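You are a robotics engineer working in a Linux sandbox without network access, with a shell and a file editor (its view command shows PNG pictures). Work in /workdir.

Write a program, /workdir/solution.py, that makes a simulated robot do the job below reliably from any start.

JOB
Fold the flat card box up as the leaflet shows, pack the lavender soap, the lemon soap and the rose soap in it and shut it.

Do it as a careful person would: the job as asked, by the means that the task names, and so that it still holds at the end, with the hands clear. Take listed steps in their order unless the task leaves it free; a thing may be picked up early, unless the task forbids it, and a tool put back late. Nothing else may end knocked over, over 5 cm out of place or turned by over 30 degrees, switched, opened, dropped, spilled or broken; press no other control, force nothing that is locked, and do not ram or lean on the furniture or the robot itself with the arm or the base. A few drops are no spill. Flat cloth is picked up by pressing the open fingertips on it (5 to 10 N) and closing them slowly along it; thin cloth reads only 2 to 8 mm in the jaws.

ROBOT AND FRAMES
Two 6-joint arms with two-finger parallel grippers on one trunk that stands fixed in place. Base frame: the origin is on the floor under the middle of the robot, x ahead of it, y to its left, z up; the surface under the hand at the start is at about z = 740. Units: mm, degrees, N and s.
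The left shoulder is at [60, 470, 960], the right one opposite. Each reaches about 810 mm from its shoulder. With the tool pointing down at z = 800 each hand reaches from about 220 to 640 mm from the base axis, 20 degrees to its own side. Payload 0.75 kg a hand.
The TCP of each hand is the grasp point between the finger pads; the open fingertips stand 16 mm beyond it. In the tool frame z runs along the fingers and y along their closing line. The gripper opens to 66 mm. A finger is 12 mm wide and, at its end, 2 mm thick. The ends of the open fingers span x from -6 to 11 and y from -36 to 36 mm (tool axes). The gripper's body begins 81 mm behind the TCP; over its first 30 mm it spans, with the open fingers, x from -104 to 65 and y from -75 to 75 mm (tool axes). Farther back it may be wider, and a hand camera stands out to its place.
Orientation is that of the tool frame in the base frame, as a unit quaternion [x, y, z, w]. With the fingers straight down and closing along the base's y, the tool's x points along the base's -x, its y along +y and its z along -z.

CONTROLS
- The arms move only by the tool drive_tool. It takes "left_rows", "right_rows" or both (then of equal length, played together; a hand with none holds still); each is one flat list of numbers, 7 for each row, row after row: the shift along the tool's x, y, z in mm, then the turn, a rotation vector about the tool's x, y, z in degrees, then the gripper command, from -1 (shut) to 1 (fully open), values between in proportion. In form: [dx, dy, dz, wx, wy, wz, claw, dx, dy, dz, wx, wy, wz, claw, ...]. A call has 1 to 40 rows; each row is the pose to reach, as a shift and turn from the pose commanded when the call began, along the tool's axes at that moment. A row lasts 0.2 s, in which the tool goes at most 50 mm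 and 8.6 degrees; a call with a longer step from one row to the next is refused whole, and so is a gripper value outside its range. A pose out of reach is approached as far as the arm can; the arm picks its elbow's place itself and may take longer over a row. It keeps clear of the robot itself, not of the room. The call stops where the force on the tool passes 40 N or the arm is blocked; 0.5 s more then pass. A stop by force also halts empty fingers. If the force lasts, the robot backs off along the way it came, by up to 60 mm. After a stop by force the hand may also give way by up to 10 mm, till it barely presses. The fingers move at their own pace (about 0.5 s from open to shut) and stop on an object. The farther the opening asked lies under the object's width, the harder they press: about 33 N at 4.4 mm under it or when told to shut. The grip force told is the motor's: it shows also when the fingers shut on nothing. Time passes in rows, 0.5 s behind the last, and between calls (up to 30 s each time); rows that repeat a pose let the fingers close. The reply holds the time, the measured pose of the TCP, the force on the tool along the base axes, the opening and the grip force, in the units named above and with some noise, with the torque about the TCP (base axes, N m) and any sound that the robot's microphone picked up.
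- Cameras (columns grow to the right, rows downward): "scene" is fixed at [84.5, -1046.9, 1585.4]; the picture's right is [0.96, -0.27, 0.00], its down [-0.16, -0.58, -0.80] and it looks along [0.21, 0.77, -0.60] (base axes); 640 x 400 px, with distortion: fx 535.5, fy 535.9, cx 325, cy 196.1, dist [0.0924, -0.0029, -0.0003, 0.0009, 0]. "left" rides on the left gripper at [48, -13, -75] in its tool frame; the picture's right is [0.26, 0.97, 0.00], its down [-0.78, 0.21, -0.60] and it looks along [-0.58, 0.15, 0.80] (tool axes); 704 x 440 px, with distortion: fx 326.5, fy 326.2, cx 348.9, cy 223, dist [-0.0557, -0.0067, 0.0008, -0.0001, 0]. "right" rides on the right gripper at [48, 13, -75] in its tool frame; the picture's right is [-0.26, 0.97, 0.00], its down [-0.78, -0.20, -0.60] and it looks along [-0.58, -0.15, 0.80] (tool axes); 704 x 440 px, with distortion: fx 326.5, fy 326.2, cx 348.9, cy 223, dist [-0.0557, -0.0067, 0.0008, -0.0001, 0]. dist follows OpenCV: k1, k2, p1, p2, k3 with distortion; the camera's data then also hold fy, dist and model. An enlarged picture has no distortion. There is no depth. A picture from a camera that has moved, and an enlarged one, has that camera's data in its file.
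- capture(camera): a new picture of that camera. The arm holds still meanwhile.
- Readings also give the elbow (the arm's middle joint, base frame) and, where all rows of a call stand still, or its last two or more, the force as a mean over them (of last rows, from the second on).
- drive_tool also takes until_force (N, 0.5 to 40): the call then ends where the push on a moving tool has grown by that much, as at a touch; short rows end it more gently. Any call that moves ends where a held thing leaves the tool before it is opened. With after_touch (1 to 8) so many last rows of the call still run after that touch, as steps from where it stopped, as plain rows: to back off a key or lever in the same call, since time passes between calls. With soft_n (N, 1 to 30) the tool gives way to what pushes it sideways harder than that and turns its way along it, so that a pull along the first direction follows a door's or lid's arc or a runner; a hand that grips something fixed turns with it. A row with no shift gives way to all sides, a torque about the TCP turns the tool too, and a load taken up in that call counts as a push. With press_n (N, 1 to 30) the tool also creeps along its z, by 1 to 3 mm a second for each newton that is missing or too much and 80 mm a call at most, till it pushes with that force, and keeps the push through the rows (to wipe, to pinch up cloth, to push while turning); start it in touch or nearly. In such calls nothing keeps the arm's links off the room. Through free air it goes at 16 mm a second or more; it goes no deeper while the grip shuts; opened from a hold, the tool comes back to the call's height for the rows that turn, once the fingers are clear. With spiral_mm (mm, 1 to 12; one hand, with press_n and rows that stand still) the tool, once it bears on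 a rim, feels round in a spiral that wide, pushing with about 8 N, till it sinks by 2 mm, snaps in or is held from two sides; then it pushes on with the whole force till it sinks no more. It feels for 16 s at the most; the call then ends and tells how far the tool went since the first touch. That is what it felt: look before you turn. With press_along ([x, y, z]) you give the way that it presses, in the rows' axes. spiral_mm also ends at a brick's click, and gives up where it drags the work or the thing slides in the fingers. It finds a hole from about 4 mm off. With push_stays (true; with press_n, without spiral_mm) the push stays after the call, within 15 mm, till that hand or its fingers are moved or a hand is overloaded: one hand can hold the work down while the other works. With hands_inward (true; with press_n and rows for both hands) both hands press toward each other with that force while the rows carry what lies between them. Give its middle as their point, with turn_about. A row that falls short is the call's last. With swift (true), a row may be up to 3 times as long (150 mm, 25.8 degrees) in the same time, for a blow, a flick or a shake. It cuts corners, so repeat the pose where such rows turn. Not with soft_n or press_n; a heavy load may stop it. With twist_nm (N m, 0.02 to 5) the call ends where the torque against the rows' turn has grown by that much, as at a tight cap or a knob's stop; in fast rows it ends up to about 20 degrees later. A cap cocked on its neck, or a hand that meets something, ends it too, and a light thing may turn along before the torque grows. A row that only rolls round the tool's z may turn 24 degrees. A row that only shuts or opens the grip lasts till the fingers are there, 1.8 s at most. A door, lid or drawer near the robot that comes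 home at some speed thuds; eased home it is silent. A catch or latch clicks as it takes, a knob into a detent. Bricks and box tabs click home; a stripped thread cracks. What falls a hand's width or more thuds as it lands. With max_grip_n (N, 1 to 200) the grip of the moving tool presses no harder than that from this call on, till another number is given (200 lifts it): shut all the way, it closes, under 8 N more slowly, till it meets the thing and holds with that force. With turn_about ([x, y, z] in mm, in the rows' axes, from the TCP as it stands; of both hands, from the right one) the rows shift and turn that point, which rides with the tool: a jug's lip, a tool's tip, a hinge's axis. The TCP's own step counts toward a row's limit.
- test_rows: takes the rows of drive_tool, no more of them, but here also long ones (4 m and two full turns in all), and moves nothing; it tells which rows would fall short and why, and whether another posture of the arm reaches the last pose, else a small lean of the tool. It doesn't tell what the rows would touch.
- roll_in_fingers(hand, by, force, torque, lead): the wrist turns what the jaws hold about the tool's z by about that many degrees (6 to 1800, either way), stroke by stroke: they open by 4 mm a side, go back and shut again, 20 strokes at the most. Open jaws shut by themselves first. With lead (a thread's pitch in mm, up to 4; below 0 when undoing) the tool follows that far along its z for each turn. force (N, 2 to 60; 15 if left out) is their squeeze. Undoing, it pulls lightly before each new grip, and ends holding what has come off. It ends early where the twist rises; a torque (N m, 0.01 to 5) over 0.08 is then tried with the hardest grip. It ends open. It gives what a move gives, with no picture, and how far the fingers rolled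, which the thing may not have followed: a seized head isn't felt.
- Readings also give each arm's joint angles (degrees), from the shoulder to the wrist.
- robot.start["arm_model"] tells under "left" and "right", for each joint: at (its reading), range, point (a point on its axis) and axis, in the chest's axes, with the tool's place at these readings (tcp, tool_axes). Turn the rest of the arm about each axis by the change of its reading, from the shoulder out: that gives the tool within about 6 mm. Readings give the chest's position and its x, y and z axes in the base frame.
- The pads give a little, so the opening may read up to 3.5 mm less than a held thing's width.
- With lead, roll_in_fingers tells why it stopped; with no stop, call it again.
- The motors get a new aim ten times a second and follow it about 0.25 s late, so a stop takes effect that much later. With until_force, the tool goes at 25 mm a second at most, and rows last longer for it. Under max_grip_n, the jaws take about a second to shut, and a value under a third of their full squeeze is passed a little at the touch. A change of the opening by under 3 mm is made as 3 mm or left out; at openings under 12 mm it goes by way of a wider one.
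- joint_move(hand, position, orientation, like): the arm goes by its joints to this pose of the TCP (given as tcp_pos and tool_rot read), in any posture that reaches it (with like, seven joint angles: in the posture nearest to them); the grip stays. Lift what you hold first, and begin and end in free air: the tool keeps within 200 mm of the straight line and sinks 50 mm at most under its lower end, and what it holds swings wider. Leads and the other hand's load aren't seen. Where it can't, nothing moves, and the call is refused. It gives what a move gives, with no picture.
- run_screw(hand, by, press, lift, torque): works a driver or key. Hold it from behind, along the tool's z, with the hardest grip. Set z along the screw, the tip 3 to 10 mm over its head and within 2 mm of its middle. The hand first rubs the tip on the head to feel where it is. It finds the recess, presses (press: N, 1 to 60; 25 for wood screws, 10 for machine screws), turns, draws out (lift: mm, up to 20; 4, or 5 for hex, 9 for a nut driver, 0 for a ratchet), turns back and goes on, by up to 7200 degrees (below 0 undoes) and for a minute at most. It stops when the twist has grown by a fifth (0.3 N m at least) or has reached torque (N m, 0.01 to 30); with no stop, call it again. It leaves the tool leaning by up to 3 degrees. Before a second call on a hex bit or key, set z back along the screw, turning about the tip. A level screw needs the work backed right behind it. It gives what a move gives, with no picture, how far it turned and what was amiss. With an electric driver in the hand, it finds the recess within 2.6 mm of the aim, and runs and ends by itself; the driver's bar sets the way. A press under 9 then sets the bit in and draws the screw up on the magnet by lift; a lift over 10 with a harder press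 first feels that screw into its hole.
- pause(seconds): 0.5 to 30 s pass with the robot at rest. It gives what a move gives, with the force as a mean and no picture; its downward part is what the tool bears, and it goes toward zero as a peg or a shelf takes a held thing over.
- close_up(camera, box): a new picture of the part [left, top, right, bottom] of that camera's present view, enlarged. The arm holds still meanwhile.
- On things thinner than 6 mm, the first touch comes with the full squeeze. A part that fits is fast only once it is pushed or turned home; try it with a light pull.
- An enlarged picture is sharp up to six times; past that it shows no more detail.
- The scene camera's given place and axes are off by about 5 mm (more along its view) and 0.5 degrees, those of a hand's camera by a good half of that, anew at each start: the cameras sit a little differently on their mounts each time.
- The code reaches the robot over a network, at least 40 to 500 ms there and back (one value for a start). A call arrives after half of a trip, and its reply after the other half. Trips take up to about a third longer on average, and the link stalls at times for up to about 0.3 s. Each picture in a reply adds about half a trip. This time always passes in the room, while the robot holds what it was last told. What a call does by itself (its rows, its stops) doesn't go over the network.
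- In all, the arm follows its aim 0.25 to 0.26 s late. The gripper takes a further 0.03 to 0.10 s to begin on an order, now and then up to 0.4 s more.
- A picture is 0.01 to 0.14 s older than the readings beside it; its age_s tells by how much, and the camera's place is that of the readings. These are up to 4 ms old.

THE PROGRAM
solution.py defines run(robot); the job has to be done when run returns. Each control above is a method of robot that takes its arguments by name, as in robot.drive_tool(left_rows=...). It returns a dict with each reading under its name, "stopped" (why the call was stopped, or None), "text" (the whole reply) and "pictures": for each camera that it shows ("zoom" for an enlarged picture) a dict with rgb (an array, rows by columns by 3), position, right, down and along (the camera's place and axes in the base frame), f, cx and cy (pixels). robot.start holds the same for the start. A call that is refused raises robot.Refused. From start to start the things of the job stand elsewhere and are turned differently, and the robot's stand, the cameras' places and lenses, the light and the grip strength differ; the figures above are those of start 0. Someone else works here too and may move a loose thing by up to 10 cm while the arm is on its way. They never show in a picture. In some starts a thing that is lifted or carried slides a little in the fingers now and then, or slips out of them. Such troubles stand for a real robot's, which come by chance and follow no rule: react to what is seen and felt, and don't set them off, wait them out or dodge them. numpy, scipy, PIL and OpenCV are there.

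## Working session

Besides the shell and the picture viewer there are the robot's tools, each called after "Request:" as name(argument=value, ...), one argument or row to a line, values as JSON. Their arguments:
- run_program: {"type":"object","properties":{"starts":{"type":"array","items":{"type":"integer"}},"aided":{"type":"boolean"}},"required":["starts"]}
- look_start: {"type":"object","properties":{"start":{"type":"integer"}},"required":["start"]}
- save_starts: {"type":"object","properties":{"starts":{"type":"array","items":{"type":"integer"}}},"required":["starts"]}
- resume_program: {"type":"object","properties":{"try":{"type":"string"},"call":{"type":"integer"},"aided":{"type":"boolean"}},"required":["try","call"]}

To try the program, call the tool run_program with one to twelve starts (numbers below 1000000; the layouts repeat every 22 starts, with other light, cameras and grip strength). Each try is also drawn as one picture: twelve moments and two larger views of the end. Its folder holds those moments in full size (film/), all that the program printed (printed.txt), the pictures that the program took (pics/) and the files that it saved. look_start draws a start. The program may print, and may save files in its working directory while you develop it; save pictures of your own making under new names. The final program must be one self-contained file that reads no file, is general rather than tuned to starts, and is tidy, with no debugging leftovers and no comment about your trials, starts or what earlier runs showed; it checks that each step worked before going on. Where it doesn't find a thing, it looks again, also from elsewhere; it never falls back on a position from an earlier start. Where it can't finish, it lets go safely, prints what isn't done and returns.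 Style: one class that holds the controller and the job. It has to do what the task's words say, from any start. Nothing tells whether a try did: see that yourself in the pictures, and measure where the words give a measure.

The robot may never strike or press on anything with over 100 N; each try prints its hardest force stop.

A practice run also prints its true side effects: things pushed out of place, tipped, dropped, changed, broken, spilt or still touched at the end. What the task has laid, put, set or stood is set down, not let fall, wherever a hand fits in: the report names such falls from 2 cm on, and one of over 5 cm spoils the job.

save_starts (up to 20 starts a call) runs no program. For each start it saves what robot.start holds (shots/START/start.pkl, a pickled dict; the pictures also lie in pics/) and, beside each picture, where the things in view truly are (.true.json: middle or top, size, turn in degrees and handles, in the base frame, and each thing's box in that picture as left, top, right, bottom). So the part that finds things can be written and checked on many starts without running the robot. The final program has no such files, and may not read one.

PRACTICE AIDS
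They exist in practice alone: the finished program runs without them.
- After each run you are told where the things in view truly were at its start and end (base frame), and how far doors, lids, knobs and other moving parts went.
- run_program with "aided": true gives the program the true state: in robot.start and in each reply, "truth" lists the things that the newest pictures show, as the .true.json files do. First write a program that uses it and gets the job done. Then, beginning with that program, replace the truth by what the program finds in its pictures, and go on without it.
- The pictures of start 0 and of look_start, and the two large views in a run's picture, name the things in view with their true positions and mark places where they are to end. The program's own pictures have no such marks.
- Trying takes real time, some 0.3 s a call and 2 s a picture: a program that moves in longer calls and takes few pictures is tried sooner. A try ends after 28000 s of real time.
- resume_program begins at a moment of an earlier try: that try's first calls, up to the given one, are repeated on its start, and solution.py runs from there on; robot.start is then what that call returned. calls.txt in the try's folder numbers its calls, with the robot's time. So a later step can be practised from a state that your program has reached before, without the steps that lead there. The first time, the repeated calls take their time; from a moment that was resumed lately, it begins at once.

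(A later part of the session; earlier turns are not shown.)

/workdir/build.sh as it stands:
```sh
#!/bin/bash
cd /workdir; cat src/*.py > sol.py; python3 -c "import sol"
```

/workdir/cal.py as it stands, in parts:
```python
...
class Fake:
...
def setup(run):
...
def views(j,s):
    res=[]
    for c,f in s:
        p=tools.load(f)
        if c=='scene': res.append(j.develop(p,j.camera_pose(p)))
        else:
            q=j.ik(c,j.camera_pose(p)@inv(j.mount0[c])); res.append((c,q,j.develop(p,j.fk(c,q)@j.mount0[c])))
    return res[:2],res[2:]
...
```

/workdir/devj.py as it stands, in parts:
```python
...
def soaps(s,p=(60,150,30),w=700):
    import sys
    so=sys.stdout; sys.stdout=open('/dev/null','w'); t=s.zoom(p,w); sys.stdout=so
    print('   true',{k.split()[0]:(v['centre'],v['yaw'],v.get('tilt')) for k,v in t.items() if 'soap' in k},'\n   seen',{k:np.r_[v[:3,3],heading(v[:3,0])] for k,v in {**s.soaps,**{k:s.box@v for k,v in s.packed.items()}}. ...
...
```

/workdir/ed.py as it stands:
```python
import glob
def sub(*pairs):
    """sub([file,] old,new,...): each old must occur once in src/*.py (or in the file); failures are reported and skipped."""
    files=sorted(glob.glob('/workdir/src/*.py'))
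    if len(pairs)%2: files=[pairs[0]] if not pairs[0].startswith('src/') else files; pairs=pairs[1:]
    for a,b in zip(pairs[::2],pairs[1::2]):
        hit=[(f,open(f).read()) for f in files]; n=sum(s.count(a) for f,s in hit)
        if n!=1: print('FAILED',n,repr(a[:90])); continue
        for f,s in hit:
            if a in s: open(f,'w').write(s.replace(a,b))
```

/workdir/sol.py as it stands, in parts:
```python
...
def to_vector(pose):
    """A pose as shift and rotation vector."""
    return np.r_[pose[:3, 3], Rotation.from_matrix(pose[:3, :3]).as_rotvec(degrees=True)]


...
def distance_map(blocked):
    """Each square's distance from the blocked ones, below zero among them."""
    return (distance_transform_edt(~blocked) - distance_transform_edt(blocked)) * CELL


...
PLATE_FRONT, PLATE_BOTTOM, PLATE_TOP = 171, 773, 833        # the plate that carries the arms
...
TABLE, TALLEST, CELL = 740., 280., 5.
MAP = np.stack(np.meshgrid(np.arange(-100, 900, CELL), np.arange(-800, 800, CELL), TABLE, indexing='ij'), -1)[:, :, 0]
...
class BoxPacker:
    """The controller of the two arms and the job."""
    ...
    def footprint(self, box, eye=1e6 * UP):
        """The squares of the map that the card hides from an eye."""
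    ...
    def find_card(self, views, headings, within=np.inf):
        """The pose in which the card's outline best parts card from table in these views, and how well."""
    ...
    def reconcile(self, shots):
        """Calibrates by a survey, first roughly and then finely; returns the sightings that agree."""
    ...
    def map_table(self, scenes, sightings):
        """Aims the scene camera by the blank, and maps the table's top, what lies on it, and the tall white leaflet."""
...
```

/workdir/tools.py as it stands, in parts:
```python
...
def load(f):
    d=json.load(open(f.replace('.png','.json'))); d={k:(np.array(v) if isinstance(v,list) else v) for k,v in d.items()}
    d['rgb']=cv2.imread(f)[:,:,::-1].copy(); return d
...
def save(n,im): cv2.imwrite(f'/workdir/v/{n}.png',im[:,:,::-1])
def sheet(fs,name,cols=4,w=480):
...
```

View /workdir/runs/084_start200/film.png

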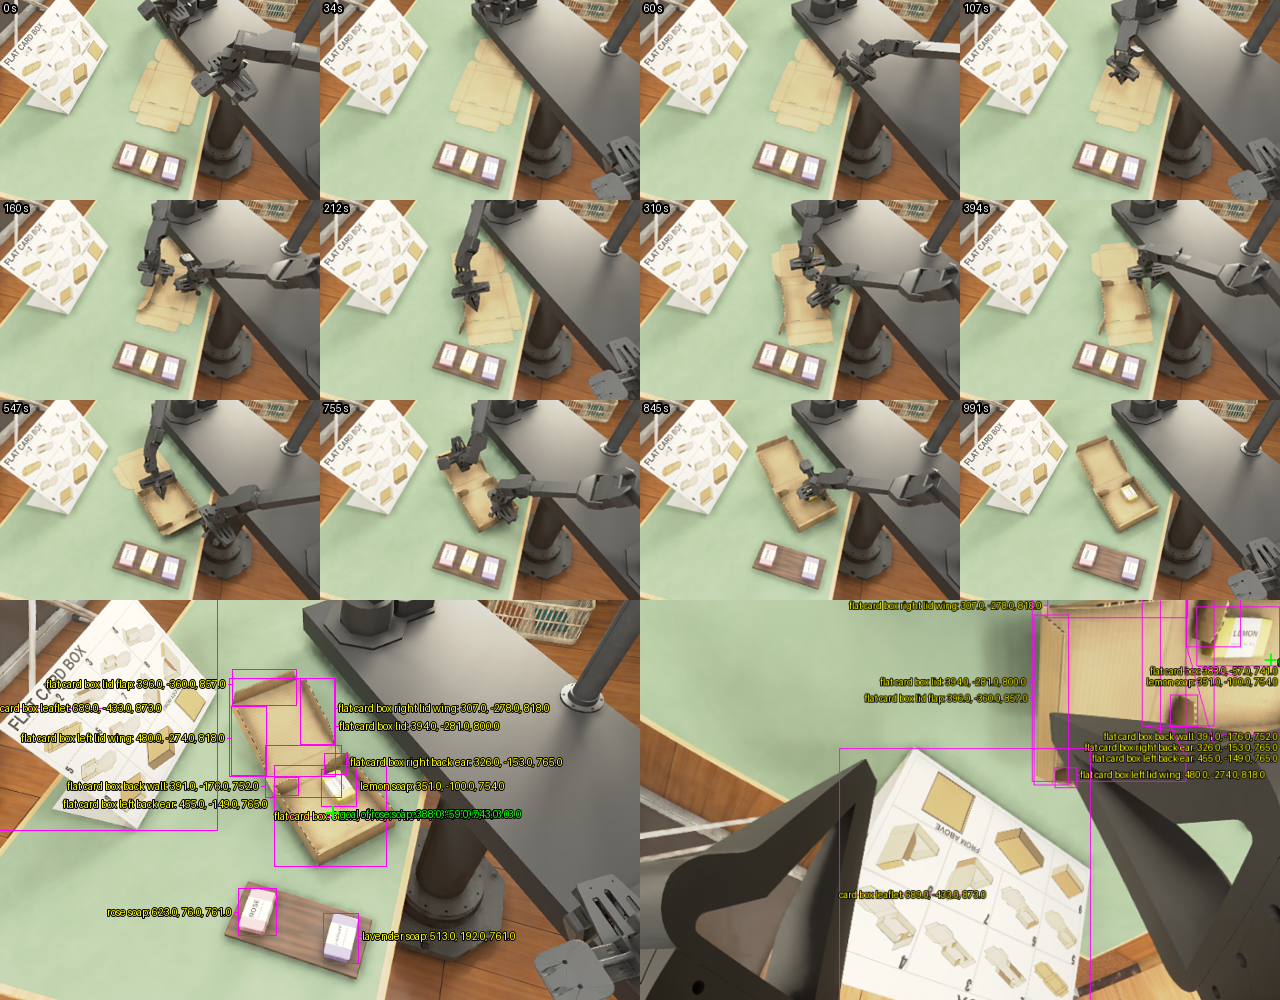

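```bash
cd /workdir && cat src/6_move.py src/7_pack.py
```

```text
    # ------------------------------------------------------------------ moving the box

    def wall_grips(self, walls=NAMES):
        """Poses, in the box's frame, in which the jaws take an upright wall from above."""
        spots = {name: (25, 0) for name in SIDES if name in walls and abs(self.angles[name] - 90) < 20}
        if self.angles['inner wall'] > 80:
            spots = {'front wall': (18, 3.5), **spots}
        return np.array([tip_at(apply(self.crease(name) @ ry(-self.angles[name]), [height, along, inward]),
                                self.crease(name) @ ry(90 - self.angles[name]) @ rx(sway) @ pointing(180, 0, flip))
                         for (name, (height, inward)), sway, along, flip in product(
                             spots.items(), (0, -18, 18, -36, 36), (0, -35, 35, -60, 60), (90, -90))])

    def way_to(self, goal):
        """A hand and its pose on the card that can take the box to a goal: by a wall, or else by pressing."""
        boxes, best = [blend(self.box, goal, t) for t in np.linspace(0, 1, 17)], (3., None, None)
        if min(map(self.card_room, boxes[1:])) < min(7, self.card_room(self.box) - 1):
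            return None
        grips = self.wall_grips()
        for hand in HANDS:
            poses = grips if len(grips) else inv(self.box) @ self.presses(hand, self.box, [(0, 0)], 200, tilt=20)
            if len(poses):
                margin = np.min([self.postures(hand, box @ poses, 36 * bool(len(grips)), np.zeros(3),
                                               self.panel_frames(box), 14)[2]
                                 for box in boxes[::4]], axis=0).clip(max=10)
                best = max(best, (margin.max(), hand, poses[margin.argmax()]), key=lambda way: way[0])
        return best[1:] if best[1] else None

    def carry(self, hand, grip, goal):
        """Takes the box to a new place by one of its walls."""
        self.pinch(hand, grip)
        self.move({hand: [Way(shift(0, 0, 2) @ blend(self.box, goal, t) @ grip, 0) for t in np.linspace(0, 1, 5)]
                   + [Way(goal @ grip, 0)]}, speed=70, turn=15)
        self.box = goal
        self.let_go()

    def drag(self, hand, hold, wanted, force):
        """Presses the fingertips on a thing and shifts it; returns how far they got."""
        self.press(hand, hold, force)
        start, pull = apply(self.tool(hand), TIP), np.zeros(3)
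        for attempt in range(4):
            lag = (start + wanted - apply(self.tool(hand), TIP)) * [1, 1, 0]
            if np.linalg.norm(lag) < 5:
                break
            pull += .3 * force * unit(lag) if attempt == 0 else .15 * lag.clip(-12, 12)
            self.move({hand: [Way(shift(*wanted) @ self.box @ hold, 0, pull - force * UP)]}, speed=40)
        moved = (apply(self.tool(hand), TIP) - start) * [1, 1, 0]
        self.let_go()
        return moved

    def slide(self, hand, hold, goal):
        """Pushes the flat blank to a new place."""
        self.box = shift(*self.drag(hand, hold, (goal - self.box)[:3, 3], 12.)) @ self.box

    def places(self):
        """Poses that the box might be given, those that suit both arms first."""
        now = heading(self.box[:3, 0])
        turns = now + np.arange(-48, 49, 12) if len(self.wall_grips()) else [now]
        found = np.array(list(product(range(250, 470, 15), range(-240, 121, 20), turns)), float)
        found += self.random.uniform(-1, 1, 3) * [7, 10, 6 * (len(turns) > 1)] * bool(self.again)
        effort = (np.linalg.norm((found - [350, -20, 0]) * [1, 1, 2.5], axis=1)
                  + np.linalg.norm((found - [*self.box[:2, 3], now]) * [1, 1, 2.5], axis=1) / 2)
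        return (shift(x, y, self.box[2, 3]) @ rz(turn) for x, y, turn in found[effort.argsort()])

    def arrange(self, planner, step):
        """Plans a step, and first moves the box if the step cannot be done where it lies."""
        for least in (3, 3, 2, 1):
            plan = planner(self.box, step)
            if plan.margin > least:
                return plan
            found, tried = [], 0
            for goal in self.places():
                if self.card_room(goal) > max(12 - 2 * self.again, 6):
                    margin, tried = planner(goal, step).margin, tried + 1
                    if margin > max(4 - self.again, 2) and (way := self.way_to(goal)):
                        found.append((margin, goal, way))
                    if found and found[-1][0] >= 10 or len(found) > 12 or tried > 400:
                        break
            if not found:
                break
            _, goal, (hand, pose) = max(found, key=lambda option: option[0])
            self.let_go()
            self.park(OTHER[hand])
            (self.carry if len(self.wall_grips()) else self.slide)(hand, pose, goal)
            self.look(hand)
        raise Trouble('there is no place for the box where the hands can work on it')

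    # ------------------------------------------------------------------ the soaps

    def soap_scores(self, view, name, poses):
        """How well a view shows a soap whose top lies in these poses: by its outline and its ends' hue.

        The hue is taken against the white band. A soap that is overexposed to nearly white is known
        only by lying where it was last seen."""
        light = np.log(view.rgb + 4)

        def colours(points):
            pixels = np.round(self.project(view.lens, view.pose, apply(poses, points))).astype(int)
            return light[pixels[..., 1].clip(0, len(light) - 1), pixels[..., 0].clip(0, light.shape[1] - 1)]

        outline = np.array([(x, y, 0) for x in (-30, -15, 0, 15, 30) for y in (-23, 23)]
                           + [(x, y, 0) for x in (-37.5, 37.5) for y in (-15, 0, 15)])
        outward = np.trunc(outline / SOAP * 2)
        facing = apply(inv(poses), view.pose[:3, 3]) @ outward.T > abs(outline * outward).sum(1) + 15
        foot = outline - facing[..., None] * SOAP[2] * UP
        within = colours(foot + np.where(facing[..., None], 4 * UP - outward, -2.5 * outward))
        contrast = np.linalg.norm(within - colours(foot + 2.5 * outward), axis=-1)
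        band = colours([(x, y, 0) for x in (-14, 0, 14) for y in (-18, -10, 10, 18)])
        white = np.sort(band, 1)[:, 6:].mean(1)
        hue, tolerance, strength, darkest = HUES[name]
        score = np.tanh(contrast / .35).mean(1) * np.clip(2.2 - 4 * (white - np.sort(band, 1)[:, 2]).max(1), 0, 1)
        strayed = np.linalg.norm((poses - self.soaps.get(name, np.inf))[:, :2, 3], axis=1)
        glare = (white.min(1) > np.log(253)) & (strayed < 35)
        for side in (-1, 1):
            ends = colours([(side * x, y, 0) for x in (24, 29, 34) for y in (-17, 0, 17)]) - white[:, None]
            tints = ends[..., ::2] - ends[..., 1:2]
            fitting = (np.clip((tolerance - abs((heading(tints) - hue + 180) % 360 - 180)) / 8, 0, 1)
                       * np.clip(np.linalg.norm(tints, axis=-1) / strength, 0, 1) * (ends[..., 1] > darkest))
            bleached = glare[:, None] & (ends.min(-1) > -.13)
            score *= np.minimum(np.maximum(fitting, .75 * bleached).mean(1) * 1.3, 1)
        return score

    def find_soaps(self, view, base=BOARD):
        """The poses of the tops of the soaps that a view shows, if they lie so high above the table."""
        grey = np.median(view.rgb[view.table], 0) if view.table.any() else 128
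        red, green, blue = np.moveaxis(view.rgb / grey, -1, 0)
        pale = (green > .85) & (red > 1.02 * green) & (blue > 1.04 * green)
        points = MAP.reshape(-1, 3) * [1, 1, 0] + (self.box[2, 3] + base + SOAP[2]) * UP
        points = points[(self.sample(pale, self.project(view.lens, view.pose, points)) > .5)
                        & (self.lookup(self.tall, points) > 0) & (self.lookup(self.top, points) > -30)]
        rough = np.tile(rz(np.arange(0, 180, 10)), (len(points), 1, 1))
        rough[:, :3, 3] = np.repeat(points, 18, 0)
        nudges = [np.array([shift(x, y, 0) @ rz(turn) for x, y, turn in product(np.arange(-2, 3) * step, repeat=3)])
                  for step in (1.6, .8, .4)]
        found, soaps = [], {}
        for name in HUES if len(points) else ():
            poses = rough
            for kept, nudge in zip((12, 3, 1), nudges):
                poses = poses[self.soap_scores(view, name, poses).argsort()[-kept:]]
                poses = (poses[:, None] @ nudge).reshape(-1, 4, 4)
            scores = self.soap_scores(view, name, poses)
            found.append((scores.max(), name, poses[scores.argmax()]))
        for score, name, pose in sorted(found, key=lambda soap: -soap[0]):
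            if score > .55 and all(np.linalg.norm((pose - other)[:3, 3]) > 35 for other in soaps.values()):
                soaps[name] = pose
        return soaps

    def in_box(self, point):
        return (abs(apply(inv(self.box), point)[:2]) < 75).all()

    def soaps_in(self, view):
        """The soaps that a view shows, each at the height of what it lies on: the box, the table or the board."""
        high, low, soaps = self.find_soaps(view), self.find_soaps(view, CARD / 2), {}
        for name, top in {**low, **high}.items():
            ring = apply(top, [(x, y, -SOAP[2]) for x, y in product((-30, 0, 30), (-33, 33))])
            bare = self.sample(view.table, self.project(view.lens, view.pose, ring)).mean() > .6
            if name in (likely := low if bare or self.in_box(top[:3, 3]) else high):
                soaps[name] = likely[name]
        return soaps

    def see_soap(self, view, name):
        """Notes where a hand's view shows a soap, and the others that are still to pack; tells whether it does."""
        soaps = self.soaps_in(view)
        self.soaps.update({other: top for other, top in soaps.items()
                           if other == name or other not in self.packed and not self.in_box(top[:3, 3])})
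        return name in soaps

    def seek_soap(self, name):
        """Looks for a soap where it was last seen, then where the scene camera shows it, then all round."""
        def places():
            if name in self.soaps:
                yield self.soaps[name][:3, 3]
                del self.soaps[name]
            self.park(*HANDS)
            if name in (soaps := self.soaps_in(self.capture('scene'))):
                yield self.soaps.setdefault(name, soaps[name])[:3, 3]
                del self.soaps[name]
            yield from apply(self.box, [(x, y, 30) for y in (0, 200, 360) for x in (0, 170, -170)])

        for place in places():
            if place[0] < PLATE_FRONT:
                continue
            inside = self.in_box(place)
            hand = self.looker if inside else self.nearest_hand(place)
            self.park(OTHER[hand])
            square = place + np.array([(x, y, 0) for x, y in product(range(-80, 81, 40), repeat=2)])
            view = self.view_from(hand, np.vstack([square, self.outer_rim()[::3]]) if inside else square,
                                  lambda eyes: 2 * unit(eyes - place)[:, 2], near=190, far=290)
            if inside:
                self.locate(view)
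            if self.see_soap(view, name):
                return
        raise Trouble(f'the {name} soap is not to be seen')

    @staticmethod
    def nearest_hand(point):
        return min(HANDS, key=lambda hand: np.linalg.norm(point - SHOULDER[hand]))

    def grip_margins(self, hand, poses, gap, box, name):
        """The margins that poses at a soap leave, and those straight above them."""
        q, _, margin = self.postures(hand, np.array([poses, shift(0, 0, LIFT) @ poses]), gap, np.zeros(3),
                                     self.panel_frames(box), 10)
        centres, radii = self.spheres(hand, np.nan_to_num(q), gap)
        for other in self.other_soaps(box, name):
            margin = np.minimum(margin, (self.off_soap(other, centres) - radii).min(-1) + 2)
        return margin.min(0)

    def other_soaps(self, box, name):
        return [pose for other, pose in self.soaps.items() if other != name] + [box @ p for p in self.packed.values()]

    def soap_room(self, top, box, name):
        """How far a soap in this pose would keep from the others."""
        outline = apply(top, [(x, y, -10) for x, y in product(np.linspace(-37, 37, 7), (-23, 0, 23))])
        return min([self.off_soap(other, outline).min() for other in self.other_soaps(box, name)], default=99)

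    def soap_plan(self, box, name):
        """The steepest grip with which a hand can take a soap to a free slot of the box; its keys are the two poses."""
        top, best = self.soaps[name], (-np.inf, Plan())
        slots = [slot for least in (15, 11, 7) for slot in box @ SLOTS if self.soap_room(slot, box, name) > least]
        slots = slots[:max(2 - len(self.packed), 1) + self.again]
        for hand in HANDS:
            taking = np.minimum(self.grip_margins(hand, top @ GRIPS, OPEN, box, name),
                                self.postures(hand, top @ GRIPS @ BACKED, OPEN, np.zeros(3), self.panel_frames(box))[2])
            for slot, turn in product(slots if taking.max() > 0 else (), (0, 180)):
                margin = np.minimum(taking, self.grip_margins(hand, slot @ rz(turn) @ GRIPS, SOAP[1] - 4, box, name))
                merit = np.where(margin > 0, 10 * np.minimum(margin, 6) - GRIP_EFFORTS, -np.inf)
                i = merit.argmax()
                if merit[i] > best[0]:
                    best = merit[i], Plan(margin[i], hand, (GRIPS[i], rz(turn) @ GRIPS[i]), inv(box) @ slot)
        return best[1]

    def draw_soap(self, name):
        """Draws a soap with a fingertip to where it can be gripped from above; tells whether there was such a way."""
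        top = self.soaps[name]
        middle, least = top[:3, 3], min(8, self.soap_room(top, self.box, name) - 2)
        for turn, far, hand in product((90, -90, None), range(30, 260, 15), HANDS):
            outward = heading(middle - SHOULDER[hand])
            way = (rz(outward + 180) if turn is None else top @ rz(turn))[:3, 0]
            steps = [shift(*way * far * t) for t in np.linspace(0, 1, 7)]
            if (self.grip_margins(hand, steps[-1] @ top @ STEEP, OPEN, self.box, name).max() > 12
                    and np.linalg.norm((middle + way * far - SHOULDER[hand])[:2]) < 570
                    and min(self.soap_room(step @ top, self.box, name) for step in steps) > least):
                poses = np.array([tip_at(middle, pointing(outward + sway, tilt, roll)) for tilt, sway, roll in
                                  product(range(0, 43, 6), (0, 20, -20, 40, -40, 120, -120), (90, -90))])
                margin = np.min([self.grip_margins(hand, step @ poses, 0, self.box, name) for step in steps], axis=0)
                if margin.max() > 3:
                    self.park(OTHER[hand])
                    moved = self.drag(hand, inv(self.box) @ poses[margin.clip(max=10).argmax()], way * far, 4.)
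                    self.soaps[name] = shift(*moved) @ top
                    return True
        return False

    def set_down(self, hand, pose):
        """Carries the held soap to a pose, lowers it till it bears, and lets go of it."""
        gap, above = self.gap[hand], shift(0, 0, LIFT) @ pose
        self.travel(hand, Way(above, gap))
        if self.reply[hand + '_opening'] < SOAP[1] - 6:
            self.load = None
            raise Trouble('the soap has slipped out')
        self.move({hand: [Way(shift(0, 0, 8) @ pose, gap)]})
        self.move({hand: [Way(pose, gap), Way(pose, gap, -4 * UP), Way(pose, gap)]}, speed=15)
        if self.tool(hand)[2, 3] > pose[2, 3] + 14:
            self.move({hand: [Way(above, gap)]})
            raise Trouble('something lies where the soap is to go')
        self.load = None
        self.move({hand: [Way(pose, SOAP[1] + 8)] * 2 + [Way(above, SOAP[1] + 8)]})

    def fetch_soap(self, name):
        """Takes a soap to a slot of the box, unless a last look shows that it has been moved."""
        plan, top, gap = self.arrange(self.soap_plan, name), self.soaps[name], SOAP[1] - 10
        hand = plan.hand
        self.park(OTHER[hand])
        if self.looker != hand:
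            self.look(hand)
        self.travel(hand, Way(top @ plan.keys[0] @ BACKED, OPEN))
        if not self.see_soap(self.capture(hand), name):
            return
        seen = min((self.soaps[name] @ rz(turn) for turn in (0, 180)), key=lambda pose: abs(pose - top).sum())
        if np.linalg.norm(to_vector(inv(top) @ seen)) > 10:
            return
        take, put = seen @ plan.keys[0], self.box @ plan.hold @ plan.keys[1]
        self.move({hand: [Way(take @ shift(0, 0, -30), OPEN), Way(take, OPEN)]})
        self.move({hand: [Way(take, gap)] * 4}, max_grip_n=200)
        if abs(self.reply[hand + '_opening'] - SOAP[1]) > 5:
            self.move({hand: [Way(take, OPEN), Way(shift(0, 0, LIFT) @ take, OPEN)]})
            raise Trouble(f'the {name} soap is not between the fingers')
        del self.soaps[name]
        self.load = hand, take
        self.move({hand: [Way(shift(0, 0, LIFT) @ take, gap)]})
        self.set_down(hand, put)
        self.soaps[name] = self.box @ plan.hold

    def pack(self, name):
        """Works a soap toward the box till it is seen lying in it."""
        for _ in range(6):
            self.seek_soap(name)
            top = self.soaps[name]
            corners = apply(inv(self.box) @ top, [(x, y, 0) for x, y in product(*zip(-SOAP[:2] / 2, SOAP[:2] / 2))])
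            if (abs(corners[:, :2]) < 102).all():
                self.packed[name] = inv(self.box) @ self.soaps.pop(name)
                return
            steep = max(self.grip_margins(hand, top @ STEEP, OPEN, self.box, name).max() for hand in HANDS)
            if steep >= 8 or self.soap_plan(self.box, name).margin > 3 or not self.draw_soap(name):
                self.fetch_soap(name)
        raise Trouble(f'the {name} soap does not get into the box')
```

```bash
cd /workdir && cat cal2.py; ls runs/084_start200/pics | head -30; sed -n 165,275p src/3_vis.py; grep -n "def clearance" -A32 src/2_ctl.py
```

```text
from cal import *
for run in sys.argv[1:]:
    run=run.split('/')[-1]
    j,true,sets=setup(run)
    for s in sets:
        j.offset={h:np.zeros(6) for h in HANDS}; j.mount=dict(j.mount0)
        sc,vs=views(j,s)
        j.box=shift(0,0,TABLE); j.box,score=j.find_card(sc,range(0,360,4)); b0=to_vector(inv(true)@j.box)[[0,1,5]]
        out=[]; cal=j.calibrate
        def c(a,t=()): e=BoxPacker.calibrate(j,a,t); out.append((len(e),round(np.median(e),1),round(e.max(),1))); return e
        j.calibrate=c
        try: n=len(j.reconcile(vs))
        except Trouble as e: n=str(e)
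        try: ck=pickle.load(open(f'runs/{run}/1.pkl','rb')); d=[round(abs(ck['offset'][h]-j.offset[h]).max(),1) for h in HANDS]
        except: d=None
        print(run[4:],b0,'%.2f'%score,str(out).replace('np.float64',''),n,to_vector(inv(true)@j.box)[[0,1,2,5]],str(d).replace('np.float64',''),flush=True)
000_left.json
000_left.png
000_right.json
000_right.png
000_scene.json
000_scene.png
001_scene.json
001_scene.png
004_scene.json
004_scene.png
008_right.json
008_right.png
011_right.json
011_right.png
013_right.json
013_right.png
016_right.json
016_right.png
019_right.json
019_right.png
021_right.json
021_right.png
024_right.json
024_right.png
029_left.json
029_left.png
031_left.json
031_left.png
034_left.json
034_left.png
        return points[self.lookup(distance_map(~self.footprint(self.box)), points) < 6][::5]

    def survey(self, hand, count=7):
        """Pictures of the flat blank from postures that differ much, each with its hand and the joints' readings."""
        q, share = self.viewpoints(hand, self.outer_rim())
        q = q[share > .7 * share.max(initial=0)]
        if len(q) < count:
            raise Trouble('the blank cannot be seen well enough')
        chosen = [q[q[:, 5].argmin()]]
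        while len(chosen) < count:
            chosen.append(q[np.linalg.norm((q[:, None] - chosen) * [2, 1.5, 1, 1, 1, .6], axis=-1).min(1).argmax()])
        shots = []
        for posture in sorted(chosen, key=lambda posture: posture[5]):
            self.travel(hand, Way(self.fk(hand, posture), OPEN))
            view = self.capture(hand)
            shots.append((hand, self.joints[hand], view))
        self.park(hand)
        return shots

    def sight(self, shots, rough):
        """The shots that show the blank near where it is thought to lie, each with the blank's pose from its camera."""
        sightings = []
        for hand, q, view in shots:
            view, box = view._replace(pose=self.fk(hand, q + self.offset[hand]) @ self.mount[hand]), self.box
            if rough:
                box, _ = self.find_card([view], heading(box[:3, 0]) + np.arange(-12, 13, 3), 120)
            box, _, agreeing = self.fit_card([view], box, [100, 100, 50, 20, 20, 30],
                                             reaches=(36, 24) * rough + (14, 8, 4, 3, 3))
            if agreeing > 80 and (abs(to_vector(inv(self.box) @ box)) < [100, 100, 50, 12, 12, 15]).all():
                sightings.append((hand, q, view, inv(view.pose) @ box))
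        return sightings

    def reconcile(self, shots):
        """Calibrates by a survey, first roughly and then finely; returns the sightings that agree."""
        for rough in (True, False):
            sightings = self.sight(shots, rough)
            errors = self.calibrate(sightings) if sightings else np.zeros(0)
        sightings = [sighting for sighting, error in zip(sightings, errors) if error < 12]
        if min(sum(sighting[0] == hand for sighting in sightings) for hand in HANDS) < 5 or np.median(errors) > 4.5:
            self.offset, self.mount = {hand: np.zeros(6) for hand in HANDS}, dict(self.mount0)
            raise Trouble('the cameras do not agree on where the blank lies')
        return sightings

    def calibrate(self, sightings, touches=()):
        """Finds the joints' offsets, the cameras' mounts and the blank's pose that explain what was seen and felt.

        Returns how badly each sighting fits."""
        ahead, start = shift(0, 0, 150), self.box

        def unpack(x):
            self.box = start @ shift(*x[:3]) @ rz(x[3])
            for hand, (offset, mount) in zip(HANDS, x[4:].reshape(2, 2, 6)):
                self.offset[hand], self.mount[hand] = offset, self.mount0[hand] @ to_pose(mount)

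        def residuals(x):
            unpack(x)
            errors = [to_vector(inv(self.fk(h, q + self.offset[h]) @ self.mount[h] @ ahead) @ self.box
                                @ inv(sighted) @ ahead) * [2, 2, 2, 8, 8, 8] for h, q, _, sighted in sightings]
            heights = [apply(self.fk(h, q + self.offset[h]), TIP)[2] - self.box[2, 3] - CARD for h, q in touches]
            return np.r_[np.ravel(errors), np.multiply(heights, 5),
                         x[4:] / np.tile([1, 1, 1, 2, 2, 2, 3, 3, 4, .4, .4, .4], 2), (self.box[2, 3] - TABLE) / 3]

        fit = least_squares(residuals, np.zeros(28), loss='soft_l1', f_scale=2)
        unpack(fit.x)
        return abs(fit.fun[:6 * len(sightings)]).reshape(-1, 6).max(1)

    def map_table(self, scenes, sightings):
        """Aims the scene camera by the blank, and maps the table's top, what lies on it, and the tall white leaflet."""
        sighted, _ = self.find_card(scenes, [heading(self.box[:3, 0])])
        seen, true = unit(apply(inv(scenes[0].pose), [sighted[:3, 3], self.box[:3, 3]]))
        self.squint = to_pose(np.r_[0, 0, 0, np.degrees(np.cross(seen, true))])
        views = ([view._replace(pose=view.pose @ self.squint) for view in scenes]
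                 + [view._replace(pose=self.fk(h, q + self.offset[h]) @ self.mount[h]) for h, q, view, _ in sightings])
        free, white = self.footprint(self.box), np.zeros(MAP.shape[:2], bool)
        for view in views:
            low, high = view.rgb.min(-1), view.rgb.max(-1)
            free |= self.from_above(view, view.table) > .9
            white |= self.from_above(view, ~view.table & ~view.card & (low > .75 * high)
                                     & (low > .6 * np.percentile(high, 85))) > .5
        free = ~solid(~free)
        top = cv2.fillConvexPoly(np.zeros(free.shape, np.uint8),
                                 cv2.convexHull(np.argwhere(free)[:, ::-1].astype(np.int32)), 1) > 0
        self.top, self.room = distance_map(~top), distance_map(solid(top & ~free) & (MAP[..., 0] > PLATE_FRONT + 15))
        white = distance_map(distance_map(white & ~free) < 30) < -30
        broad = distance_map(distance_map(white) < -65) < 100
        self.tall = distance_map(broad & ~free & (MAP[..., 0] > PLATE_FRONT + 100) & (distance_map(top) < 120))
        around = apply(self.box, [0, -85, 0]) + np.multiply.outer([100, -100], np.eye(2, 3))
        ahead, behind = self.lookup(self.tall, around)
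        self.lean = .47 * np.r_[unit(behind - ahead), 0]
        self.soaps = {**self.find_soaps(views[0]), **self.find_soaps(views[1])}

    def get_bearings(self):
        """Finds the blank, learns the true places of hands and cameras from it, and maps the table."""
        self.squint, self.box = np.eye(4), shift(0, 0, TABLE)
        scenes = [self.capture('scene')]
        for hand in HANDS:
            self.settle(hand, self.ik(hand, self.park_pose(hand)))
        scenes.append(self.capture('scene'))
        self.box, score = self.find_card(scenes, range(0, 360, 4))
        if score < .3:
            self.box, score = self.find_card(scenes + [self.capture(hand) for hand in HANDS], range(0, 360, 4))
        self.tall = distance_map((distance_map(self.footprint(self.box)) > 90) & (MAP[..., 0] > PLATE_FRONT + 100))
        sightings = self.reconcile(self.survey('right') + self.survey('left'))
        self.map_table(scenes, sightings)
        self.calibrate(sightings, [(hand, self.touch_floor(hand)) for hand in HANDS])
        self.map_table(scenes, sightings)
199:    def clearance(self, hand, q, gap, panels=None, tips=0):
200-        """How far an arm keeps from the robot, the table, things on it and the given panels.
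201-
202-        So many spheres at the fingers' ends may touch the table and the panels."""
203-        centres, radii = self.spheres(hand, q, gap)
204-        height = centres[..., 2] - self.box[2, 3]
205-        room = np.max([self.lookup(self.tall, centres), self.lookup(self.tall, centres - height[..., None] * self.lean),
206-                       height - TALLEST], axis=0)
207-        room[..., tips:] = np.minimum(room, height)[..., tips:]
208-        for pose in self.soaps.values():
209-            room[..., tips:] = np.minimum(room, self.off_soap(pose, centres))[..., tips:]
210-        for name, frame in (panels or {}).items():
211-            local, (low, high) = apply(inv(frame), centres[..., tips:, :]), EXTENT[NAMES.index(name)]
212-            room[..., tips:] = np.minimum(room[..., tips:], np.linalg.norm(
213-                local - np.clip(local, low, high), axis=-1) - CARD / 2)
214-        return np.minimum((room - radii).min(-1), self.off_robot(hand, q))
215-
216-    @staticmethod
217-    def off_soap(top, points):
218-        return np.linalg.norm(np.maximum(abs(apply(inv(top), points) + SOAP[2] / 2 * UP) - SOAP / 2, 0), axis=-1)
219-
220-    @staticmethod
221-    def between(a, b, links_only=False):
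222-        """The room between the spheres of two arms."""
223-        a, b = a.astype(np.float32), b.astype(np.float32)
224-        square = (a ** 2).sum(-1)[..., None] + (b ** 2).sum(-1)[..., None, :] - 2 * a @ np.swapaxes(b, -1, -2)
225-        room = np.sqrt(np.maximum(square, 0)) - (RADII + RADII[:, None]).astype(np.float32)
226-        if links_only:
227-            room[..., :len(FINGERS) + len(PALM), :len(FINGERS) + len(PALM)] = np.inf
228-        return room.min((-1, -2))
229-
230-    def apart(self, hand, q, gap):
231-        """How far an arm keeps from the other one, truly and as the robot reckons."""
```

```bash
cd /workdir && cat cal.py; cat runs/084_start200/pics/008_right.json | head -c 900; echo; head -5 runs/084_start200/calls.txt; sed -n 1,60p src/3_vis.py
```

```text
from devrun import *
import tools,glob,json,sys
class Fake:
    Refused=Exception
def setup(run):
    log=pickle.load(open(f'runs/{run}/log.pkl','rb')); st=dict(log[0][2])
    st['pictures']={c:tools.load(f'runs/{run}/pics/000_{c}.png') for c in ('left','right','scene')}
    r=Fake(); r.start=st; j=BoxPacker(r)
    t=[x for x in st['truth'] if x['name']=='flat card box'][0]
    true=shift(*t['centre'][:2],740)@rz(t['yaw']+180)
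    fs=sorted(f for f in glob.glob(f'runs/{run}/pics/*.png') if 'zoom' not in f and '000_' not in f)
    sets=[]
    for f in fs:
        c=f.split('_')[-1][:-4]
        if c=='scene':
            if not sets or sets[-1][-1][0]!='scene': sets.append([])
        sets[-1].append((c,f))
    out=[]
    for s in sets[:4]:
        if [c for c,_ in s[:16]]==['scene']*2+['right']*7+['left']*7: out.append(s[:16])
    return j,true,out
def views(j,s):
    res=[]
    for c,f in s:
        p=tools.load(f)
        if c=='scene': res.append(j.develop(p,j.camera_pose(p)))
        else:
            q=j.ik(c,j.camera_pose(p)@inv(j.mount0[c])); res.append((c,q,j.develop(p,j.fk(c,q)@j.mount0[c])))
    return res[:2],res[2:]
if __name__=='__main__':
  for run in sys.argv[1:]:
    j,true,sets=setup(run)
    for s in sets:
        sc,vs=views(j,s)
        j.box=shift(0,0,TABLE); j.box,score=j.find_card(sc,range(0,360,4)); print(run,'scene',to_vector(inv(true)@j.box),score)
        for c,q,v in vs:
            b,s0=j.find_card([v],heading(j.box[:3,0])+np.arange(-12,13,3))
            b2,_,n=j.fit_card([v],b,[100,100,50,20,20,30],reaches=(36,24,14,8,4,3,3))
            print(c,to_vector(inv(true)@b)[[0,1,5]],'%.2f'%s0,to_vector(inv(true)@b2),n)
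{"position": [110.5, -102.2, 984.0], "right": [0.7454, -0.0689, 0.6631], "down": [-0.3324, -0.9006, 0.28], "along": [0.5779, -0.4291, -0.6942], "f": 326.5, "cx": 348.9, "cy": 223.0, "fy": 326.2, "dist": [-0.0557, -0.0067, 0.0008, -0.0001, 0], "model": "radial", "age_s": 0.035}
1 0.1 s capture
2 2.0 s joint_move
3 3.7 s joint_move
4 3.8 s capture
5 13.7 s drive_tool

    # ------------------------------------------------------------------ seeing

    @staticmethod
    def camera_pose(picture):
        pose = shift(*picture['position'])
        pose[:3, :3] = np.transpose([picture['right'], picture['down'], picture['along']])
        return pose

    @staticmethod
    def lens(picture):
        return np.array([[picture['f'], 0, picture['cx']], [0, picture.get('fy', picture['f']), picture['cy']],
                         [0, 0, 1]])

    def develop(self, picture, pose):
        """Straightens a picture and tells the green table from the tan card, whatever the colour cast."""
        lens = self.lens(picture)
        rgb = cv2.undistort(np.ascontiguousarray(picture['rgb']), lens, np.array(picture.get('dist', np.zeros(5))))
        rgb = cv2.GaussianBlur(rgb.astype(np.float32), (0, 0), .7)
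        red, green, blue = np.moveaxis(rgb, -1, 0)
        warmth, yellowness = (red - green) / (red + green + 1), (green - blue) / (green + blue + 1)
        plain = (yellowness > .045) & (yellowness < .3) & (green > .5 * np.percentile(green, 85))
        warmth -= np.percentile(warmth[plain], 8) if plain.any() else 0
        return View(rgb, lens, pose, warmth, plain & (warmth < .03), plain & (warmth > .04) & (warmth < .22))

    def capture(self, camera):
        picture = self.robot.capture(camera=camera)['pictures'][camera]
        if camera not in HANDS:
            return self.develop(picture, self.camera_pose(picture) @ self.squint)
        self.joints[camera] = self.ik(camera, self.camera_pose(picture) @ inv(self.mount0[camera]))
        return self.develop(picture, self.tool(camera) @ self.mount[camera])

    @staticmethod
    def project(lens, pose, points):
        local = apply(inv(pose), points)
        return local[..., :2] / np.maximum(local[..., 2:], 10) * lens.diagonal()[:2] + lens[:2, 2]

    @staticmethod
    def sample(image, pixels):
        return map_coordinates(image.astype(np.float32), [pixels[..., 1], pixels[..., 0]], order=1)

    def from_above(self, view, image):
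        """An image of a view, laid on the map of the table."""
        points = MAP.reshape(-1, 3) + (self.box[2, 3] - TABLE) * UP
        return self.sample(image, self.project(view.lens, view.pose, points)).reshape(MAP.shape[:2])

    def footprint(self, box, eye=1e6 * UP):
        """The squares of the map that the card hides from an eye."""
        covered = np.zeros(MAP.shape[:2], np.uint8)
        for name, frame in self.panel_frames(box).items():
            rays = apply(frame, LOCAL[name]) - eye
            corners = eye + rays * (box[2, 3] - eye[2]) / np.minimum(rays[:, 2:], -30)
            cv2.fillPoly(covered, [np.round((corners - MAP[0, 0])[:, 1::-1] / CELL * 16).astype(np.int32)], 1, shift=4)
        return covered > 0

    def find_card(self, views, headings, within=np.inf):
        """The pose in which the card's outline best parts card from table in these views, and how well."""
        near = np.linalg.norm(MAP - self.box[:3, 3], axis=-1) < within
        seen = sum(self.from_above(v, v.card) - self.from_above(v, v.table) for v in views).clip(-1, 1)
        middle, half, found = np.array(MAP.shape[:2]) // 2, 85, []
```

Request:
save_starts(
  starts=[198,199,200,201,204,205,206,208,209,213,215,216],
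)

```text
shots/198: start.pkl, pics/000_scene.true.json, pics/000_right.true.json, pics/000_left.true.json
shots/199: start.pkl, pics/000_scene.true.json, pics/000_right.true.json, pics/000_left.true.json
shots/200: start.pkl, pics/000_scene.true.json, pics/000_right.true.json, pics/000_left.true.json
shots/201: start.pkl, pics/000_scene.true.json, pics/000_right.true.json, pics/000_left.true.json
shots/204: start.pkl, pics/000_scene.true.json, pics/000_right.true.json, pics/000_left.true.json
shots/205: start.pkl, pics/000_scene.true.json, pics/000_right.true.json, pics/000_left.true.json
shots/206: start.pkl, pics/000_scene.true.json, pics/000_right.true.json, pics/000_left.true.json
shots/208: start.pkl, pics/000_scene.true.json, pics/000_right.true.json, pics/000_left.true.json
shots/209: start.pkl, pics/000_scene.true.json, pics/000_right.true.json, pics/000_left.true.json
shots/213: start.pkl, pics/000_scene.true.json, pics/000_right.true.json, pics/000_left.true.json
shots/215: start.pkl, pics/000_scene.true.json, pics/000_right.true.json, pics/000_left.true.json
shots/216: start.pkl, pics/000_scene.true.json, pics/000_right.true.json, pics/000_left.true.json
```

```bash
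cd /workdir && export OMP_NUM_THREADS=1 OPENBLAS_NUM_THREADS=1 && cat > mp.py <<'EOF'
# offline map of an unaided run: mp.py runs/084_start200 ...
from cal import *
import os
from PIL import Image
def setup2(run):
    n=run.split('start')[-1]
    st=pickle.load(open(f'shots/{n}/start.pkl','rb'))
    r=Fake(); r.start=st; j=BoxPacker(r)
    fs=sorted(f for f in glob.glob(f'runs/{run}/pics/*.png') if 'zoom' not in f and '000_' not in f)
    s=[(f.split('_')[-1][:-4],f) for f in fs][:16]
    return j,s
def mapped(run):
    if os.path.exists(f'runs/{run}/log.pkl'):
        j,true,sets=setup(run); s=sets[-1]
    else: j,s=setup2(run)
    sc,vs=views(j,s)
    j.box,score=j.find_card(sc,range(0,360,4))
    si=j.reconcile(vs)
    j.map_table(sc,si)
    return j,sc,si
def picture(j):
    im=np.zeros(MAP.shape[:2]+(3,),np.uint8)
    im[j.top>0]=(60,120,60); im[j.room<0]=(40,40,200); im[j.tall<0]|=np.array((230,0,0),np.uint8); im[j.footprint(j.box)]=(200,170,100)
    for t in j.soaps.values():
        p=((t[:2,3]-MAP[0,0,:2])/CELL).astype(int); cv2.circle(im,(int(p[1]),int(p[0])),3,(255,255,255),-1)
    return im[::-1,::-1].copy()
if __name__=='__main__':
    for run in sys.argv[1:]:
        run=run.split('/')[-1]
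        j,sc,si=mapped(run)
        pickle.dump((dict(box=j.box,offset=j.offset,mount=j.mount,top=j.top,room=j.room,tall=j.tall,lean=j.lean,soaps=j.soaps,squint=j.squint),sc,si),open(f'/tmp/map_{run}.pkl','wb'))
        im=picture(j); cv2.putText(im,run,(2,12),0,.4,(255,255,255))
        Image.fromarray(im).save(f'/tmp/map_{run}.png'); print(run,j.lean,{k:to_vector(v)[[0,1,5]] for k,v in j.soaps.items()},flush=True)
EOF
(python3 mp.py runs/084_start{200,205,198,199,201,204} > /tmp/a.txt 2>&1 &  python3 mp.py runs/084_start{206,208,209,213,215,216} > /tmp/b.txt 2>&1; wait); cat /tmp/a.txt /tmp/b.txt; python3 -c "
import tools,glob; tools.sheet(sorted(glob.glob('/tmp/map_084*.png')),'s',3,480)"
```

```text
084_start200 [0.5 0.1 0. ] {'lemon': array([568.3, 133.6,  42.4]), 'rose': array([622.7,  74.8,  48.4])}
084_start205 [ 0.3 -0.4  0. ] {'lavender': array([449.5,  95.6,  42.4]), 'rose': array([549.8, -28.2,  41.6]), 'lemon': array([498.9,  33.2,  36.8])}
084_start198 [0.5 0.1 0. ] {'rose': array([393.7, 285.2,  99.6]), 'lavender': array([239.7, 267.5,  99.2]), 'lemon': array([315.8, 276.8,  90.4])}
084_start199 [ 0.4 -0.3  0. ] {'lavender': array([494.8, 159.1,  48.4]), 'rose': array([608.4,  46.3,  48.8]), 'lemon': array([551.1, 103. ,  42.4])}
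084_start201 [ 0.5 -0.1  0. ] {'lavender': array([236.9, 313.5, 100.4]), 'rose': array([397.9, 330.5, 100.4]), 'lemon': array([317.6, 321.8,  93.6])}
084_start204 [ 0.3 -0.3  0. ] {'rose': array([531.9, -12.6,  53.2]), 'lemon': array([471.7,  40.2,  47.6]), 'lavender': array([411.2,  94. ,  49.6])}
084_start206 [ 0.4 -0.3  0. ] {'lemon': array([579.6, 115.3,  44.8]), 'lavender': array([518.1, 168.1,  52. ])}
084_start208 [ 0.3 -0.3  0. ] {'lavender': array([423.6, 108.1,  55.6]), 'rose': array([548.8,   9.7,  56. ]), 'lemon': array([488.4,  58.1,  48. ])}
084_start209 [ 0.4 -0.3  0. ] {'lavender': array([439. , 118.2,  53.2]), 'lemon': array([499.9,  66.1,  48.4]), 'rose': array([558.9,  15.5,  54.4])}
084_start213 [ 0.4 -0.3  0. ] {'lemon': array([485.3,  57.1,  37.6]), 'rose': array([536.3,  -5. ,  42.4]), 'lavender': array([433.7, 121.5,  41.6])}
084_start215 [ 0.4 -0.3  0. ] {'lavender': array([432.3, 103. ,  55.2]), 'lemon': array([493.2,  49.4,  48. ]), 'rose': array([554.6,   2.7,  54. ])}
084_start216 [ 0.4 -0.3  0. ] {'lavender': array([514.9, 173.8,  38.4]), 'lemon': array([562.8, 109.2,  33.6]), 'rose': array([609.2,  47.2,  39.6])}
```

View /workdir/v/s.png

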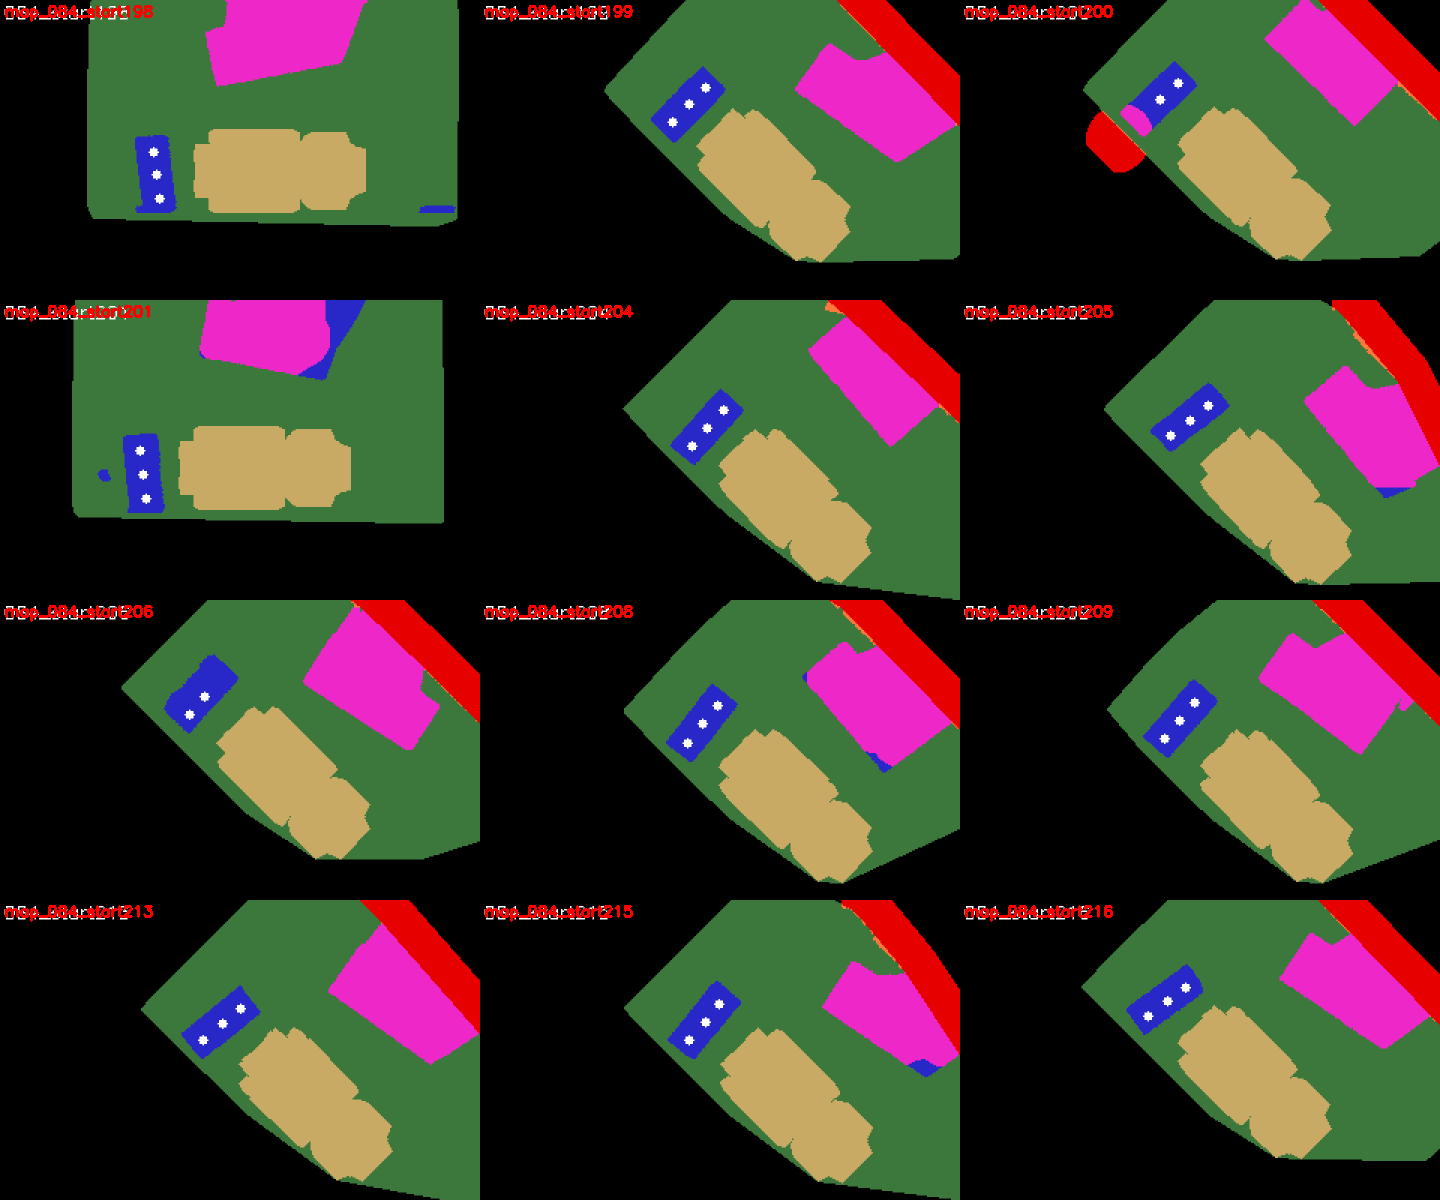

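```bash
cd /workdir && export OMP_NUM_THREADS=1 OPENBLAS_NUM_THREADS=1 && cat > /tmp/e3.py <<'EOF'
from ed import sub
sub("""        white = distance_map(distance_map(white & ~free) < 30) < -30
        broad = distance_map(distance_map(white) < -65) < 100
        self.tall = distance_map(broad & ~free & (MAP[..., 0] > PLATE_FRONT + 100) & (distance_map(top) < 120))
""","""        white = distance_map(distance_map(white & ~free) < 30) < -30
        leaflet = distance_map(largest(top & (distance_map(white) < -65) & (MAP[..., 0] > PLATE_FRONT + 100))) < 100
        self.tall = distance_map(leaflet & ~free & (MAP[..., 0] > PLATE_FRONT + 100))
""",
"""# The arms.
""",'''def largest(blocked):
    """The largest connected patch of blocked squares."""
    patches = label(blocked)[0]
    return blocked & (patches == np.bincount(patches[blocked], minlength=1).argmax())


# The arms.
''',
"import distance_transform_edt, map_coordinates","import distance_transform_edt, label, map_coordinates")
EOF
python3 /tmp/e3.py; ./build.sh; cat > mp2.py <<'EOF'
from mp import *
for run in sys.argv[1:]:
    run=run.split('/')[-1]
    if not os.path.exists(f'/tmp/map_{run}.pkl'):
        try: j,sc,si=mapped(run)
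        except Exception as e: print(run,'ERR',e); continue
        pickle.dump((dict(box=j.box,offset=j.offset,mount=j.mount,top=j.top,room=j.room,tall=j.tall,lean=j.lean,soaps=j.soaps,squint=j.squint),sc,si),open(f'/tmp/map_{run}.pkl','wb'))
    d,sc,si=pickle.load(open(f'/tmp/map_{run}.pkl','rb'))
    j=setup(run)[0] if os.path.exists(f'runs/{run}/log.pkl') else setup2(run)[0]
    j.__dict__.update(d); j.soaps={}; j.map_table(sc,si)
    im=picture(j); Image.fromarray(im).save(f'/tmp/map_{run}.png'); print(run,j.lean,list(j.soaps),flush=True)
EOF
df -h /tmp | tail -1; ls -la /tmp/map_084_start200.pkl; python3 mp2.py runs/084_start*; python3 -c "
import tools,glob
from PIL import Image
tools.sheet(sorted(glob.glob('/tmp/map_084*.png')),'s',4,320)
for f in sorted(glob.glob('runs/084_*/film.png')): Image.open(f).crop((0,600,640,1000)).save('/tmp/end_'+f.split('/')[1]+'.png')
tools.sheet([sorted(glob.glob(d+'/film/*.png'))[-1] for d in sorted(glob.glob('runs/084_*'))],'t',3,520)"
```

```text
/dev/vda        252G  6.6G   75G   9% /
-rw-r--r-- 1 agent agent 88823944 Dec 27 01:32 /tmp/map_084_start200.pkl
084_start198 [0.5 0.1 0. ] ['rose', 'lavender', 'lemon']
084_start199 [ 0.4 -0.3  0. ] ['lavender', 'rose', 'lemon']
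084_start200 [ 0.3 -0.3  0. ] ['lemon', 'rose', 'lavender']
084_start201 [ 0.5 -0.1  0. ] ['lavender', 'rose', 'lemon']
084_start204 [ 0.3 -0.3  0. ] ['rose', 'lemon', 'lavender']
084_start205 [ 0.3 -0.4  0. ] ['lavender', 'rose', 'lemon']
084_start206 [ 0.4 -0.3  0. ] ['lemon', 'lavender']
084_start208 [ 0.3 -0.3  0. ] ['lavender', 'rose', 'lemon']
084_start209 [ 0.4 -0.3  0. ] ['lavender', 'lemon', 'rose']
084_start213 [ 0.4 -0.3  0. ] ['lemon', 'rose', 'lavender']
084_start215 [ 0.4 -0.3  0. ] ['lavender', 'lemon', 'rose']
084_start216 [ 0.4 -0.3  0. ] ['lavender', 'lemon', 'rose']
```

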